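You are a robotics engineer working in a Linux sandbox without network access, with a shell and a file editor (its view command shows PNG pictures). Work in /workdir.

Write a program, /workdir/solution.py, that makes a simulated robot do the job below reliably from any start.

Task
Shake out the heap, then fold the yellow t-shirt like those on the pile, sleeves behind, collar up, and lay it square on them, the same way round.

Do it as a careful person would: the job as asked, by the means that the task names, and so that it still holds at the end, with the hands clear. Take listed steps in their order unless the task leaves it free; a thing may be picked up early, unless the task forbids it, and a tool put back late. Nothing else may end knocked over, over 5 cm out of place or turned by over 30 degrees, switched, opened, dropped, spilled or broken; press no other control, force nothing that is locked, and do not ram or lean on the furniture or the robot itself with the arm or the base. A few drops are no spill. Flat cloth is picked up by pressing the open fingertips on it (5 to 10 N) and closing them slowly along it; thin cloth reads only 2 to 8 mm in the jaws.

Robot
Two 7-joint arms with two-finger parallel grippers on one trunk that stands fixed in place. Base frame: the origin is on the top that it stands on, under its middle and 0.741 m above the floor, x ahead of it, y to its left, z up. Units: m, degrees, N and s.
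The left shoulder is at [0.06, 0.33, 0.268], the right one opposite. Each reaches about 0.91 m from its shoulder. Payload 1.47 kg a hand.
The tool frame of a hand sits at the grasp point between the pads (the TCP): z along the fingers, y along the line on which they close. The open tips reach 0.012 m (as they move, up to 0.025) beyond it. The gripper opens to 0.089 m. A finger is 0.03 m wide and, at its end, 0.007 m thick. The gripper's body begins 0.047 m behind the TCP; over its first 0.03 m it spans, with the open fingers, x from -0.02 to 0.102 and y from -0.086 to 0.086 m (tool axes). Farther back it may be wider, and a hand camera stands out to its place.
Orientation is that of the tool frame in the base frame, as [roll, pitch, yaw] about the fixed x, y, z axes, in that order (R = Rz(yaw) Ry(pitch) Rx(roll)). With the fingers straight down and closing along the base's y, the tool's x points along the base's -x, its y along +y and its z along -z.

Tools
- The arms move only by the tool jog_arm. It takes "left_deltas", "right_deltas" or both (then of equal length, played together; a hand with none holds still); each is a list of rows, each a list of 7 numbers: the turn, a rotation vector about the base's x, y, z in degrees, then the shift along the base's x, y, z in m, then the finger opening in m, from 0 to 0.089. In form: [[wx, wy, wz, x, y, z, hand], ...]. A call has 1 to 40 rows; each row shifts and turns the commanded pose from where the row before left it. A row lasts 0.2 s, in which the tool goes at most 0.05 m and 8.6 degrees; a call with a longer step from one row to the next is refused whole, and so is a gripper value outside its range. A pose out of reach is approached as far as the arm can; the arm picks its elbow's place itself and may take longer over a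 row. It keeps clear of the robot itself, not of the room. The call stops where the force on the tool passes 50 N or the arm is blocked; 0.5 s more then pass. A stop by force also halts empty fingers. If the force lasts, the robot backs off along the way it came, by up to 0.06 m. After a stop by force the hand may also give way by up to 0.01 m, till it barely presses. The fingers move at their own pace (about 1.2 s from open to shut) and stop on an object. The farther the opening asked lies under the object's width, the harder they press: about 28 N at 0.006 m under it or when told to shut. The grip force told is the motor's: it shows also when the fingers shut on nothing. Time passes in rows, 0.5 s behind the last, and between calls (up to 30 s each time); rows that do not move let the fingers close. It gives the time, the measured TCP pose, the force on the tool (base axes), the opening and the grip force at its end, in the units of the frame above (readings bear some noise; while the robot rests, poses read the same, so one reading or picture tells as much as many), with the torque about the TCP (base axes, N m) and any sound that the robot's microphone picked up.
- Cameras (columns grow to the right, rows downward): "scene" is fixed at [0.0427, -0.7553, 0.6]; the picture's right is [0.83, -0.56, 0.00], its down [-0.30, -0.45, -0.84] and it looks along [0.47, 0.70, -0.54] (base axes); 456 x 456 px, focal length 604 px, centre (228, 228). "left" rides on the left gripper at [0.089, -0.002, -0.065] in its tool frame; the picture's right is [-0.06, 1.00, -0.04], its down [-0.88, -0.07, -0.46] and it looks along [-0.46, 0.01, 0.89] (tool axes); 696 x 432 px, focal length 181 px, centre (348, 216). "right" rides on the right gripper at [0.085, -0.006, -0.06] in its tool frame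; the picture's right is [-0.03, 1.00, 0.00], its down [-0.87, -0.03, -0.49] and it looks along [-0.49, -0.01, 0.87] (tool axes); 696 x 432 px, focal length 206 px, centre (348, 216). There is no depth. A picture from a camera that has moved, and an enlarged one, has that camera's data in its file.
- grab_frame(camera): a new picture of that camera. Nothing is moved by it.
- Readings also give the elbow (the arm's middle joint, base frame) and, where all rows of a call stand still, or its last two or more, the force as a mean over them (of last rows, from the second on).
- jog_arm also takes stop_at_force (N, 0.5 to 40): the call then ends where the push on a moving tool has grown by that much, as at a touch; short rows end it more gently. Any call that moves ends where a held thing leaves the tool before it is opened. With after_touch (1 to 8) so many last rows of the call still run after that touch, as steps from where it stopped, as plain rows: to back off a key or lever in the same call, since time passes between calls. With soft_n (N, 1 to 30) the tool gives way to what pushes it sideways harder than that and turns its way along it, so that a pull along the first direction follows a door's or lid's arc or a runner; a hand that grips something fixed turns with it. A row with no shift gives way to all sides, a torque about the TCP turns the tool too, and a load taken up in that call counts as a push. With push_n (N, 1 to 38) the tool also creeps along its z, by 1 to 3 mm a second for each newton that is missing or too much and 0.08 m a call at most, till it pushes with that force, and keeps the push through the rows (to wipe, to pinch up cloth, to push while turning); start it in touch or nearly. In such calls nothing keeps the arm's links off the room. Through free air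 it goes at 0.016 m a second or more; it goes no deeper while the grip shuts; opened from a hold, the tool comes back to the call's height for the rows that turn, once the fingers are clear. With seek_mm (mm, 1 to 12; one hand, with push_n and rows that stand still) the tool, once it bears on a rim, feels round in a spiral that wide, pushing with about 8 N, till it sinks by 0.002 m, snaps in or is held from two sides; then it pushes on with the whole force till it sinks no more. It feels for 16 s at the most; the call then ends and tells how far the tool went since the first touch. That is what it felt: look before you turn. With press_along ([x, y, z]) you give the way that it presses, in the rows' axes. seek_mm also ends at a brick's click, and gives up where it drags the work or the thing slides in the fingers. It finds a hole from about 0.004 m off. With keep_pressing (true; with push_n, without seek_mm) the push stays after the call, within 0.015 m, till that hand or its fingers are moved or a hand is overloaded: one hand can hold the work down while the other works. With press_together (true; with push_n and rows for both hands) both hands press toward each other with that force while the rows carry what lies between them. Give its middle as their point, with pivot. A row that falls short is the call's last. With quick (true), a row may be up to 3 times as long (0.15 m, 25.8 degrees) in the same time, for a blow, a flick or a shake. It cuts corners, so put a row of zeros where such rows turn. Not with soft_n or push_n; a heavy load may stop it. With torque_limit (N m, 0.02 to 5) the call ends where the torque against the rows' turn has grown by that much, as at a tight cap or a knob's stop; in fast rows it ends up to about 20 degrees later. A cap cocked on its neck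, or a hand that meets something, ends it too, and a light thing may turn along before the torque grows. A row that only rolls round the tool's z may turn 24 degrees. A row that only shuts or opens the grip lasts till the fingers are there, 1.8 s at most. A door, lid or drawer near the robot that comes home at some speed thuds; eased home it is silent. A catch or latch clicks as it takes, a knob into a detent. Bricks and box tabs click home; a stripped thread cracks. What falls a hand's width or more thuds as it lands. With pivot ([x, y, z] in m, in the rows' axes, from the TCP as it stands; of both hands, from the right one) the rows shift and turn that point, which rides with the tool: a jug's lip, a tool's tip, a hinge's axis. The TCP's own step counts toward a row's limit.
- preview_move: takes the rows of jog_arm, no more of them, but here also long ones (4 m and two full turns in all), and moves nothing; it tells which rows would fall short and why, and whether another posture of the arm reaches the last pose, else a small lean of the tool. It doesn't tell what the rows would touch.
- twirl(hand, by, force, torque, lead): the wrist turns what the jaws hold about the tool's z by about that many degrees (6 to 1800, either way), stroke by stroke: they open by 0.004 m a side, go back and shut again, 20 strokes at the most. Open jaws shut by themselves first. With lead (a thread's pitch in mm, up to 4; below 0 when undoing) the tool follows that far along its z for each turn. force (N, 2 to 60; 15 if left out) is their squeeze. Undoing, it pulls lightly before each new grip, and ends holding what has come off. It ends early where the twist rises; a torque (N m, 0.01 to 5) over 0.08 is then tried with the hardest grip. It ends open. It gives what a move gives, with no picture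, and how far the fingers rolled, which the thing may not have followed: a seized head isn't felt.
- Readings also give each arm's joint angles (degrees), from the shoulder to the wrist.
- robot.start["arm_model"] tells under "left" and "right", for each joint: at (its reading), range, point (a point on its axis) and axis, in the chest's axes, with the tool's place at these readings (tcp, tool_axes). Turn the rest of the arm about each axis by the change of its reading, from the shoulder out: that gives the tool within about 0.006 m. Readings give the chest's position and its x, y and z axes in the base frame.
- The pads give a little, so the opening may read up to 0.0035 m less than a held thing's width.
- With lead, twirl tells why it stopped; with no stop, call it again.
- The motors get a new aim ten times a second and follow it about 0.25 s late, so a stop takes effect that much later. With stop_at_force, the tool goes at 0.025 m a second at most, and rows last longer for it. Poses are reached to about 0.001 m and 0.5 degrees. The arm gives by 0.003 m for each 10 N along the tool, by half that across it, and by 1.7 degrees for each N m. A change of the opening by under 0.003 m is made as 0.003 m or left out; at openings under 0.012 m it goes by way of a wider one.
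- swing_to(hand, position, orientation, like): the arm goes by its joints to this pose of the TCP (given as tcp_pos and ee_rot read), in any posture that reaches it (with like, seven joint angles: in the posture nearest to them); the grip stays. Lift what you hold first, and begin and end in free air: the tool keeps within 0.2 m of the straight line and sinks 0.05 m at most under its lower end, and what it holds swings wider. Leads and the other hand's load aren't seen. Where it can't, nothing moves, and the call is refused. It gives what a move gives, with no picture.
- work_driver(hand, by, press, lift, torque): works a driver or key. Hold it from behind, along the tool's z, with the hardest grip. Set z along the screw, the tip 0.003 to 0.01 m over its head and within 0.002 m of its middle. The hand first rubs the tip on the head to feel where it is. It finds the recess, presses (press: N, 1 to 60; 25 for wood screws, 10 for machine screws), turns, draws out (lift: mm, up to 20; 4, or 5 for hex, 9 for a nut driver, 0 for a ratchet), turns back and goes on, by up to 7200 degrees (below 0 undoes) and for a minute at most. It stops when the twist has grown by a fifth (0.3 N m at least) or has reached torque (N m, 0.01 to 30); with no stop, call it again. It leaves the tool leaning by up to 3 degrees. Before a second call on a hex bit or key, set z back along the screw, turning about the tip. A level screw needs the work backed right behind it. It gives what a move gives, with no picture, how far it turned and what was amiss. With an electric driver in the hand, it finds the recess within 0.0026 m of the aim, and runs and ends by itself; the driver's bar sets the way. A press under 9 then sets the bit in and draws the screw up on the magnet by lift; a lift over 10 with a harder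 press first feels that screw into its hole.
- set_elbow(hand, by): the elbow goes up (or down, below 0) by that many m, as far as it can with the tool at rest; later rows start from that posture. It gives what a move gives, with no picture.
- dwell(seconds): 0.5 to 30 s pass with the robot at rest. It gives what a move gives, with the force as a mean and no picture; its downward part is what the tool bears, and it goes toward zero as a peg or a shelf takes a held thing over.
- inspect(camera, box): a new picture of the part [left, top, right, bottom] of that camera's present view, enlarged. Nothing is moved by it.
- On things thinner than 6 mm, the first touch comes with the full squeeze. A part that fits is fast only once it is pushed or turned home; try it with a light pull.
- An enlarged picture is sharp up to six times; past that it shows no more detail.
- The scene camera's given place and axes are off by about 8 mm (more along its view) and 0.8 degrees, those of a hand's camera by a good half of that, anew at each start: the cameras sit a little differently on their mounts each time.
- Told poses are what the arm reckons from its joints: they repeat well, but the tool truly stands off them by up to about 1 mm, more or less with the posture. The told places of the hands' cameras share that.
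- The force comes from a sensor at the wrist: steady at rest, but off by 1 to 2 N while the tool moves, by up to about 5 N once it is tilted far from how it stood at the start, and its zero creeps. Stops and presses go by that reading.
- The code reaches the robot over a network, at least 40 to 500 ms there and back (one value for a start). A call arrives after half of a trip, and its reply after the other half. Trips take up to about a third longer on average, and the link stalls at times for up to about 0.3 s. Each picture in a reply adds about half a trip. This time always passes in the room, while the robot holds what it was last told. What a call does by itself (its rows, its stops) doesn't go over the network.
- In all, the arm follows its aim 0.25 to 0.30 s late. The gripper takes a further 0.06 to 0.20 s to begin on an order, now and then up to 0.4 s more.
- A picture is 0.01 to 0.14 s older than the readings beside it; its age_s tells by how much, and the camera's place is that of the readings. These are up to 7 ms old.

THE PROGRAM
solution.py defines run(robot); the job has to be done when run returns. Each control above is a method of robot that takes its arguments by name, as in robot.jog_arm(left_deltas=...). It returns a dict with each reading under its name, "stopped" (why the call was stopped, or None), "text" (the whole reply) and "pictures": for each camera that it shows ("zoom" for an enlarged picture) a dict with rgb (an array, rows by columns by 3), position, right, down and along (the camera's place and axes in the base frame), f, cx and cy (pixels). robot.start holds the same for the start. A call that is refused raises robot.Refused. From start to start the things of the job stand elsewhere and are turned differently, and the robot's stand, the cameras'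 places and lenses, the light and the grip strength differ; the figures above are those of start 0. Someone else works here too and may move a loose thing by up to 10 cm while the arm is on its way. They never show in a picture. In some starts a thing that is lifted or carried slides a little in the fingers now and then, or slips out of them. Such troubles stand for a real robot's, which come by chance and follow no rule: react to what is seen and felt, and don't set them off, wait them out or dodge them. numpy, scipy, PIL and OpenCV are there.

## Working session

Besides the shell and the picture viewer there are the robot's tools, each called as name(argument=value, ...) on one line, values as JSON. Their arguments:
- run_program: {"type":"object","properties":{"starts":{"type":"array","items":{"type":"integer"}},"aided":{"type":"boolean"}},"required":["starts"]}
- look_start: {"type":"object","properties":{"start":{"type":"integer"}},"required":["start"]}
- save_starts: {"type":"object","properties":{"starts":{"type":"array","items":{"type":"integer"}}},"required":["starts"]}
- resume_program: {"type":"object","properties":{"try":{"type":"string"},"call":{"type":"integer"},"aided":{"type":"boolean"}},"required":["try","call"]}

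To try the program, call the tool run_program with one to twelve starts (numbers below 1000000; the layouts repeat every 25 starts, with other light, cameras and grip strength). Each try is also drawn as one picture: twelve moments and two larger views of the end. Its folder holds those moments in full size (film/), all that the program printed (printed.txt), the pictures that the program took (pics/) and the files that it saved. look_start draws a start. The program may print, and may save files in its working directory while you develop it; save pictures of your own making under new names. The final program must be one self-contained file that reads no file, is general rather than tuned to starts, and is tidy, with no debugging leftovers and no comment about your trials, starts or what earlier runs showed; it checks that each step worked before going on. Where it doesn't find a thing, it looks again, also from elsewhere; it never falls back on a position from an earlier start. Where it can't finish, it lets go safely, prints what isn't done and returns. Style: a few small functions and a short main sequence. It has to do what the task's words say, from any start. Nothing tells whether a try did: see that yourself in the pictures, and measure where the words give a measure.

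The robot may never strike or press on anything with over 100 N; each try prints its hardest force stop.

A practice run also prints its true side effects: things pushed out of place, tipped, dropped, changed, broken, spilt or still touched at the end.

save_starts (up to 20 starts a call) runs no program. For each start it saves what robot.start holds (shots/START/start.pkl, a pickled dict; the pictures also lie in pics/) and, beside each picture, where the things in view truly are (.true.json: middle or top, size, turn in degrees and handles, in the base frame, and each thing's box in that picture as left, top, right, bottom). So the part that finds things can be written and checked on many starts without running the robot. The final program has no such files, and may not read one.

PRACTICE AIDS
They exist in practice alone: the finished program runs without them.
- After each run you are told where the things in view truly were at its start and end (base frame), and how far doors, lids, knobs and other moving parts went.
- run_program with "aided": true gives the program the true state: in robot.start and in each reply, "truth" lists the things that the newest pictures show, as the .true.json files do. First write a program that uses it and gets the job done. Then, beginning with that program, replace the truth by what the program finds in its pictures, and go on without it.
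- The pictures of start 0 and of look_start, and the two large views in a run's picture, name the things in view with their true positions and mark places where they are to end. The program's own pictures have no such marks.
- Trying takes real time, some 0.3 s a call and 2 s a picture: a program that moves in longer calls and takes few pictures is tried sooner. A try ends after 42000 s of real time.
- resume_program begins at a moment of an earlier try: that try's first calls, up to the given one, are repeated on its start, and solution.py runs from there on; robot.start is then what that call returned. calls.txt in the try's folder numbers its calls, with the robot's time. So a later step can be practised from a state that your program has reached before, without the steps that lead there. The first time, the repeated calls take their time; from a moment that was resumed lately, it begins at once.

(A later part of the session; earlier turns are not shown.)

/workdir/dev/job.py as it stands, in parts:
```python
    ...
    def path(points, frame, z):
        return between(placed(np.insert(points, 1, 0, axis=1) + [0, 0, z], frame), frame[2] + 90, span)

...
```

View /tmp/a.png

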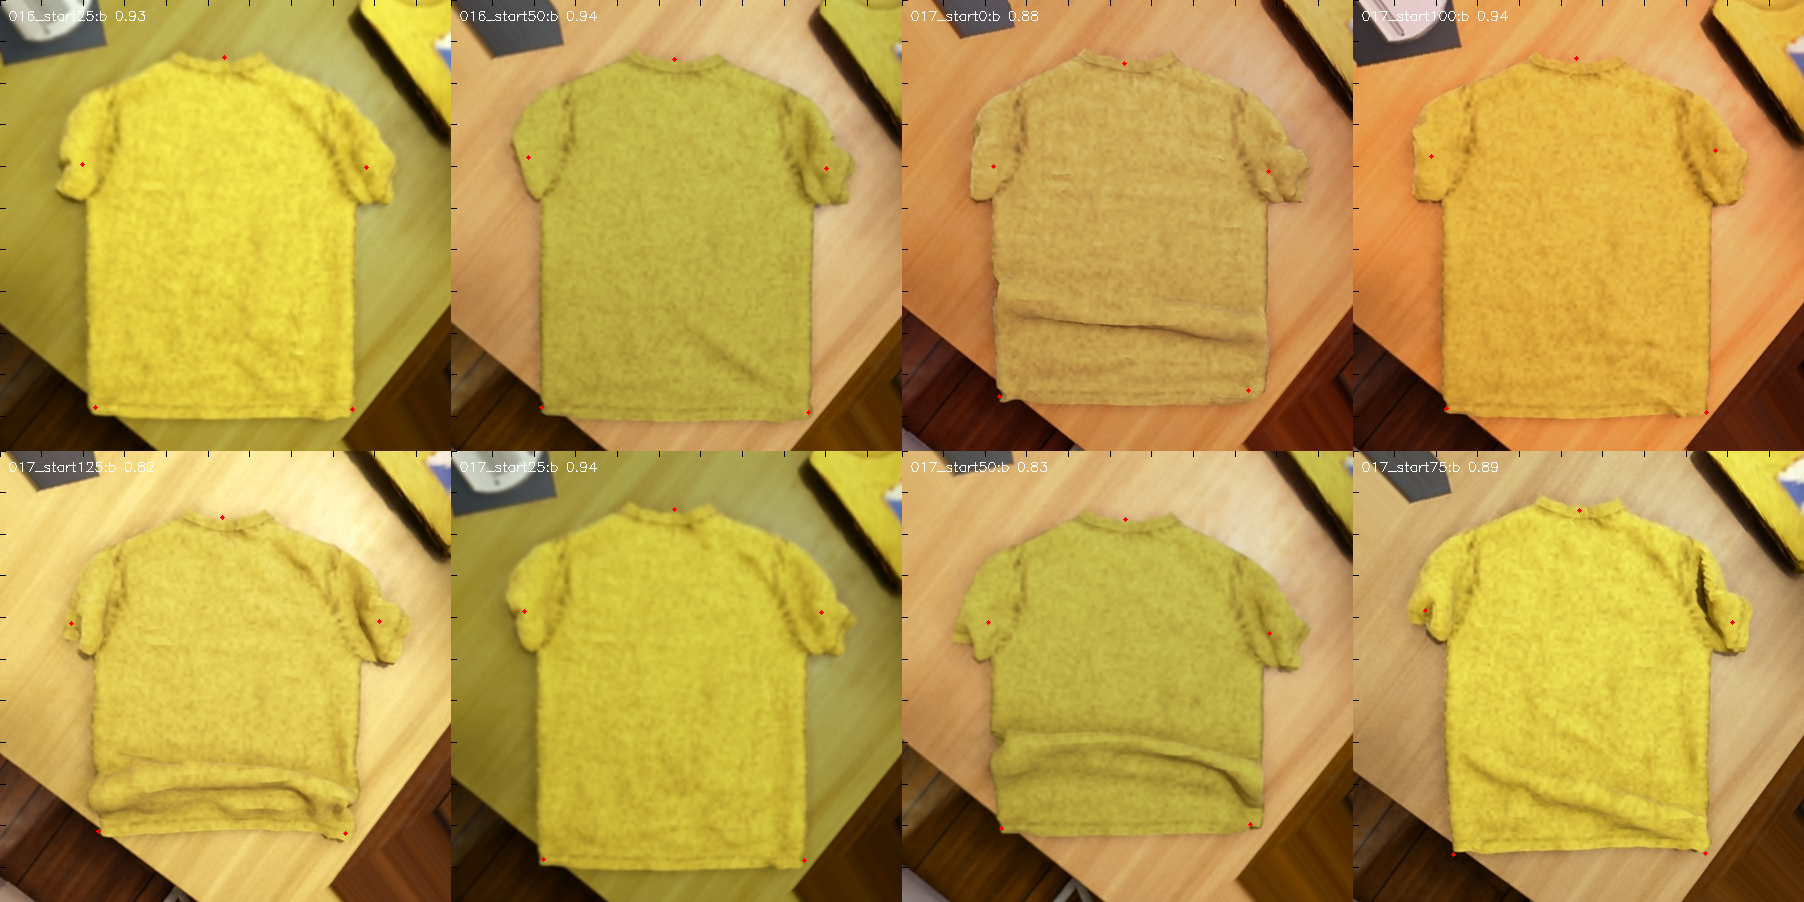

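```bash
cd /workdir
python3 dev/o.py /tmp/a1.png 4 0.27 0.0012 022_start218:s{5,6,7} 022_start218:s8:left 022_start219:s{3,4,5} 022_start219:s6:left; python3 - <<'E'
import pickle,cv2,numpy as np
rows=[]
for r in (218,219):
    D=pickle.load(open(f'/workdir/runs/022_start{r}/d.pkl','rb'))
    rows.append(np.hstack([cv2.resize(im[...,::-1],(451,280),interpolation=cv2.INTER_AREA) for im in (D['hang'][0]['left','full']['rgb'],D['half'][0]['right']['rgb'],D['end'][0]['left']['rgb'],D['end'][0]['right']['rgb'])]))
a=cv2.imread('/tmp/a1.png'); print(a.shape)
cv2.imwrite('/tmp/a.png',np.vstack([a]+rows))
E
head -3 runs/022_start204/log.txt | cut -c1-300; head -3 runs/022_start219/log.txt | cut -c1-300
```

```text
(902, 1804, 3)
jog 12 {'quick': True} 3s t=3.8 ('l', [0.361, 0.462, 0.401, -0.1, -0.172], [0.1, 0.1, 0.2], 0.0, [-3, -26, -13, 108, -6, 97, -16]) ('r', [0.271, -0.08, 0.16, 49.8, 0.0], [0.1, -0.2, -0.2], 0.0, [15, -29, 32, 148, 18, 59, -15])
jog 6 {} 2s t=7.3 ('r', [0.27, -0.08, 0.019, 49.9, -0.2], [-0.1, -0.1, -0.4], 0.0, [-6, -7, 59, 157, 14, 26, -10])
jog 3 {'push_n': 8} 1s t=8.5 ('r', [0.27, -0.08, 0.01, 49.9, -0.1], [-0.2, 0.0, -0.3], 0.0, [-8, -4, 60, 158, 8, 24, -6])
jog 11 {'quick': True} 2s t=3.1 ('l', [0.359, 0.462, 0.4, -0.1, -0.183], [0.1, 0.0, 0.0], 0.0, [-2, -26, -14, 109, -6, 97, -16]) ('r', [0.33, -0.14, 0.161, 35.3, -0.0], [0.1, 0.1, -0.1], 0.0, [5, -27, 27, 147, 15, 58, -12])
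jog 6 {} 1s t=6.2 ('r', [0.33, -0.139, 0.02, 35.2, 0.0], [-0.3, 0.2, 0.2], 0.0, [-22, -7, 60, 157, 13, 27, -10])
jog 3 {'push_n': 8} 1s t=7.5 ('r', [0.33, -0.14, 0.011, 35.1, 0.0], [0.0, 0.1, 0.1], 0.0, [-24, -3, 61, 157, 8, 24, -6])
```

View /tmp/a.png

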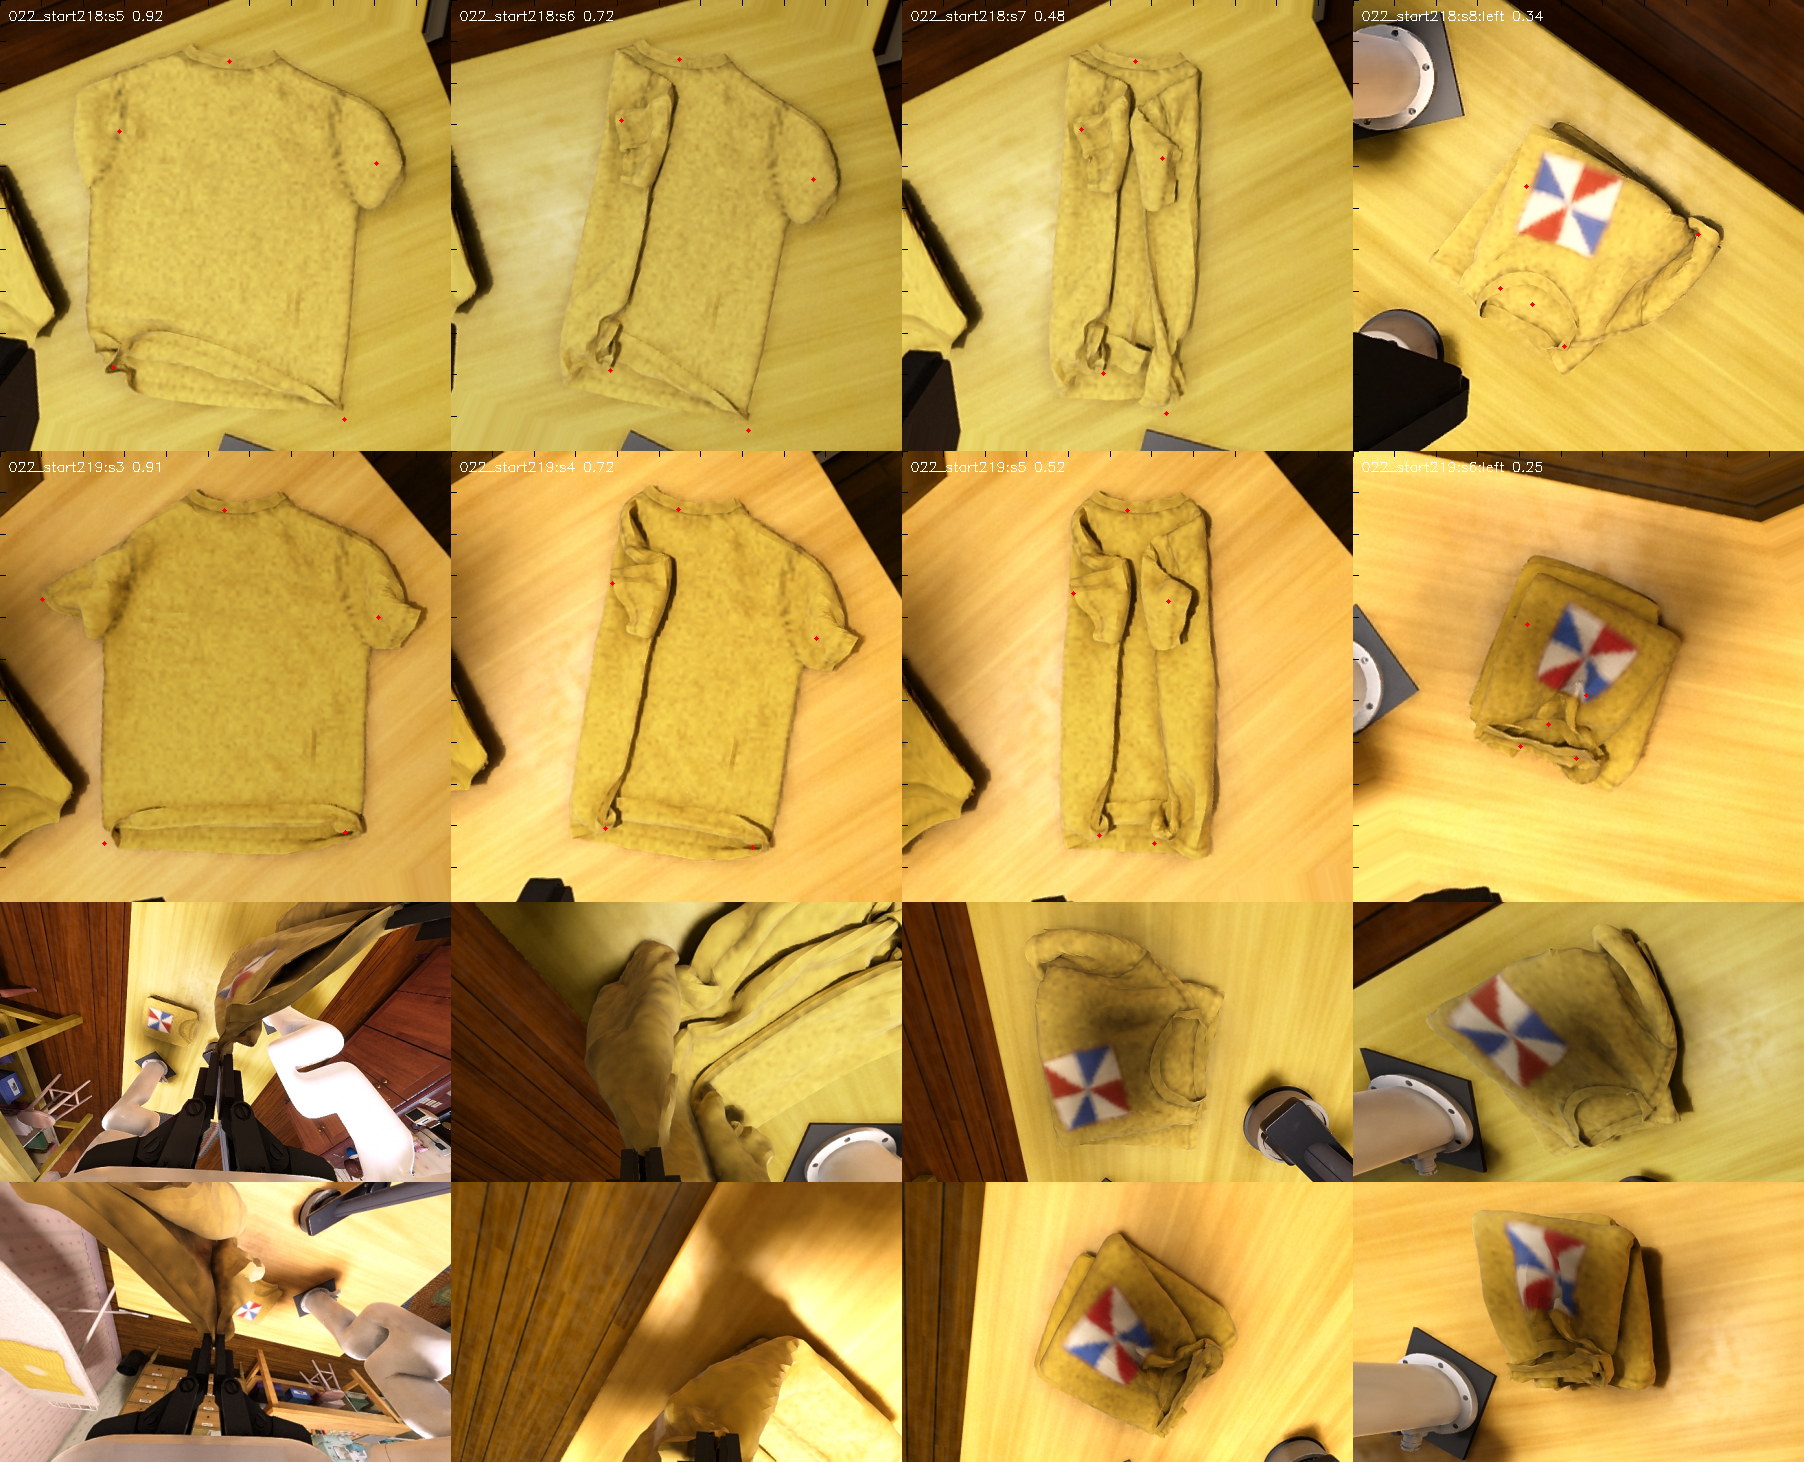

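```bash
cd /workdir && for r in 204 219 200; do sed -n 3,7p runs/022_start$r/log.txt | cut -c1-230; echo; done; sed -n 1,8p runs/022_start204/calls.txt | cut -c1-200; grep -h -c refused runs/022_*/printed.txt
```

```text
jog 3 {'push_n': 8} 1s t=8.5 ('r', [0.27, -0.08, 0.01, 49.9, -0.1], [-0.2, 0.0, -0.3], 0.0, [-8, -4, 60, 158, 8, 24, -6])
jog 4 {'push_n': 8} 1s t=9.9 ('r', [0.27, -0.08, -0.001, 49.8, -0.1], [-0.1, -0.2, -0.3], 0.0, [-11, 0, 61, 158, -2, 21, 2])
jog 6 {'push_n': 8} 1s t=11.2 ('r', [0.27, -0.08, -0.008, 49.9, -0.1], [0.4, -0.8, 1.2], 0.0, [-11, 4, 58, 158, -10, 20, 7])
STOP t=11.2 stopped in row 4 (right hand): the force on the tool passed its limit at 70 N (the readings are from after the stop); the commanded pose is now the measured one []
jog 10 {'push_n': 8} 2s t=13.8 ('r', [0.27, -0.08, -0.008, 49.9, -0.2], [-7.2, -8.2, 23.7], 0.0, [-11, 4, 59, 158, -11, 20, 8])

jog 3 {'push_n': 8} 1s t=7.5 ('r', [0.33, -0.14, 0.011, 35.1, 0.0], [0.0, 0.1, 0.1], 0.0, [-24, -3, 61, 157, 8, 24, -6])
jog 4 {'push_n': 8} 1s t=9.0 ('r', [0.33, -0.139, -0.001, 35.1, 0.0], [0.0, 0.0, -0.1], 0.0, [-27, 1, 61, 157, -3, 21, 2])
jog 6 {'push_n': 8} 2s t=11.1 ('r', [0.33, -0.14, -0.004, 35.2, -0.0], [-0.7, 0.0, 1.6], 0.0, [-27, 3, 60, 157, -7, 21, 4])
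STOP t=11.1 stopped in row 6 (right hand): the force on the tool passed its limit at 50 N (the readings are from after the stop); the commanded pose is now the measured one []
jog 10 {'push_n': 8} 2s t=13.7 ('r', [0.33, -0.141, -0.004, 35.1, -0.1], [-10.3, -8.4, 26.0], 0.0, [-27, 3, 60, 157, -8, 21, 5])

jog 3 {'push_n': 8} 1s t=7.6 ('r', [0.25, -0.06, 0.01, 54.8, -0.1], [0.2, 0.1, 0.0], 0.0, [51, -1, 3, 157, 0, 24, 0])
jog 4 {'push_n': 8} 1s t=9.0 ('r', [0.25, -0.06, -0.001, 54.8, -0.0], [-1.3, -1.7, 5.9], 0.0, [51, 0, 3, 157, 0, 21, 0])
jog 9 {'quick': True} 2s t=11.4 ('l', [0.241, 0.117, 0.18, -139.801, 0.1], [-0.1, 0.4, 0.4], 0.0887, [54, -38, -3, 154, -3, 63, -87]) ('r', [0.36, -0.463, 0.398, -0.3, -0.108], [0.0, -0.4, 0.1], 0.0887, [19, -31, -28, 109, -13, 98
jog 3 {'quick': True} 1s t=14.4 ('l', [0.242, 0.117, 0.42, -139.6, 0.4], [0.0, 0.1, -0.3], 0.0887, [54, -33, -2, 110, -1, 101, -88]) ('r', [0.36, -0.462, 0.4, -0.2, -0.159], [-0.1, 0.0, 0.0], 0.0887, [-22, -25, -1, 109, 0, 96, -23
jog 10 {'quick': True} 2s t=17.2 ('l', [0.241, 0.116, 0.42, 40.4, 0.1], [-0.1, 0.1, 0.0], 0.0887, [5, -38, 24, 109, 15, 105, 69]) ('r', [0.36, -0.462, 0.401, -0.2, 0.211], [-0.1, -0.1, -0.1], 0.0887, [-22, -25, 0, 109, 0, 96, -23]

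1 3.8 s jog_arm
2 5.5 s swing_to
3 7.3 s jog_arm
4 8.5 s jog_arm
5 9.9 s jog_arm
6 11.2 s jog_arm
7 13.8 s jog_arm
8 17.7 s jog_arm
0
0
0
0
0
0
```

```bash
cd /workdir && python3 - <<'E'
import pickle
s=pickle.load(open('shots/0/start.pkl','rb')) if __import__('os').path.exists('shots/0/start.pkl') else None
for h in ('left','right'): print([j['range'] for j in s['arm_model'][h]['joints']] if isinstance(s['arm_model'][h],dict) and 'joints' in s['arm_model'][h] else str(s['arm_model'][h])[:600])
E
cat dev/t5.py; python3 - <<'E'
import pickle,numpy as np
L=pickle.load(open('/workdir/dev/layouts.pkl','rb'))
for k in sorted(L): print(k,np.round(L[k]['pile'],2).tolist(),end='; ')
E
```

```text
{'at': [44.73, 2.89, 3.51, 101.94, -0.19, 75.17, -131.73], 'range': [[-175.0, 175.0], [-116.0, 118.0], [-175.0, 175.0], [-3.0, 181.0], [-175.0, 175.0], [-95.0, 178.0], [-175.0, 175.0]], 'point': [[0.06, 0.33, 0.0], [0.06, 0.33, 0.0], [0.0705, 0.3196, 0.2927], [0.1054, 0.2805, 0.29], [0.3391, 0.0187, 0.2774], [0.3391, 0.0187, 0.2774], [0.3898, -0.038, 0.1804]], 'axis': [[0.0, 0.0, -1.0], [0.7038, 0.7104, 0.0], [-0.0358, 0.0354, -0.9987], [0.7458, 0.6661, -0.0031], [-0.6434, 0.7215, 0.2557], [0.7464, 0.6655, 0.0001], [-0.0003, 0.0001, 1.0]], 'slides': [False, False, False, False, False, False, F
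{'at': [-61.99, -24.16, 25.52, 122.87, 10.36, 79.3, 139.62], 'range': [[-175.0, 175.0], [-116.0, 118.0], [-175.0, 175.0], [-3.0, 181.0], [-175.0, 175.0], [-95.0, 178.0], [-175.0, 175.0]], 'point': [[0.06, -0.33, 0.0], [0.06, -0.33, 0.0], [0.0037, -0.2241, 0.2674], [0.0439, -0.2517, 0.2868], [0.3201, -0.4683, 0.2983], [0.3201, -0.4683, 0.2983], [0.3781, -0.5175, 0.2014]], 'axis': [[0.0, 0.0, 1.0], [0.8828, 0.4697, 0.0], [-0.1922, 0.3614, 0.9124], [0.6121, 0.7709, -0.1764], [0.7486, -0.6367, -0.185], [0.6479, 0.7617, 0.0004], [0.0007, -0.0001, -1.0]], 'slides': [False, False, False, False, False
import sys; sys.path.insert(0,'/workdir')
import os; os.chdir('/tmp')
from solution import *
np.set_printoptions(suppress=True,precision=2)
for n in sorted(LAY):
    B=Bench(None,n); t=time.time()
    s=f"{n:2d} {B.middle}"
    for f,signs,span in ((to_open,(1,-1),.42),(to_change_hands,(1,-1),.286),(to_fold,(1,),.286)):
        (F,c),sg=min(((best_place(B,g,span,f),g) for g in signs),key=lambda o:o[0][1])
        s+=f" | {F[0]:.2f} {F[1]:.2f} {F[2]:.0f} {sg:+d} c{c:.2f} fr{B.free(placed(OUTLINE,F)).min():.3f}"
    ll=[int(lean_for(h,p[0])) for side in (1,-1) for h,p in shared_out(side_fold(F,side))[0].items()]+[int(lean_for(h,p[0])) for h,p in on_both_sides(SHOULDER_GRIP,F,1).items()]
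    print(s,ll,"%.1fs"%(time.time()-t))
0 [0.21, 0.15, 203.0]; 1 [0.29, 0.13, 197.0]; 2 [0.38, 0.19, 205.0]; 3 [0.22, 0.2, 202.0]; 4 [0.22, 0.07, 192.0]; 5 [0.25, 0.11, 249.0]; 6 [0.44, 0.11, 154.0]; 7 [0.32, 0.07, 243.0]; 8 [0.28, 0.06, 202.0]; 9 [0.35, 0.19, 212.0]; 10 [0.28, 0.12, 207.0]; 11 [0.22, 0.2, 228.0]; 12 [0.26, 0.16, 240.0]; 13 [0.26, 0.25, 226.0]; 15 [0.29, 0.17, 203.0]; 16 [0.17, 0.18, 232.0]; 17 [0.31, 0.13, 220.0]; 18 [0.23, 0.09, 223.0]; 19 [0.3, 0.18, 216.0]; 20 [0.48, 0.16, 175.0]; 21 [0.26, 0.08, 230.0]; 22 [0.5, 0.14, 153.0]; 23 [0.34, 0.1, 230.0]; 24 [0.26, 0.23, 232.0]; 
```

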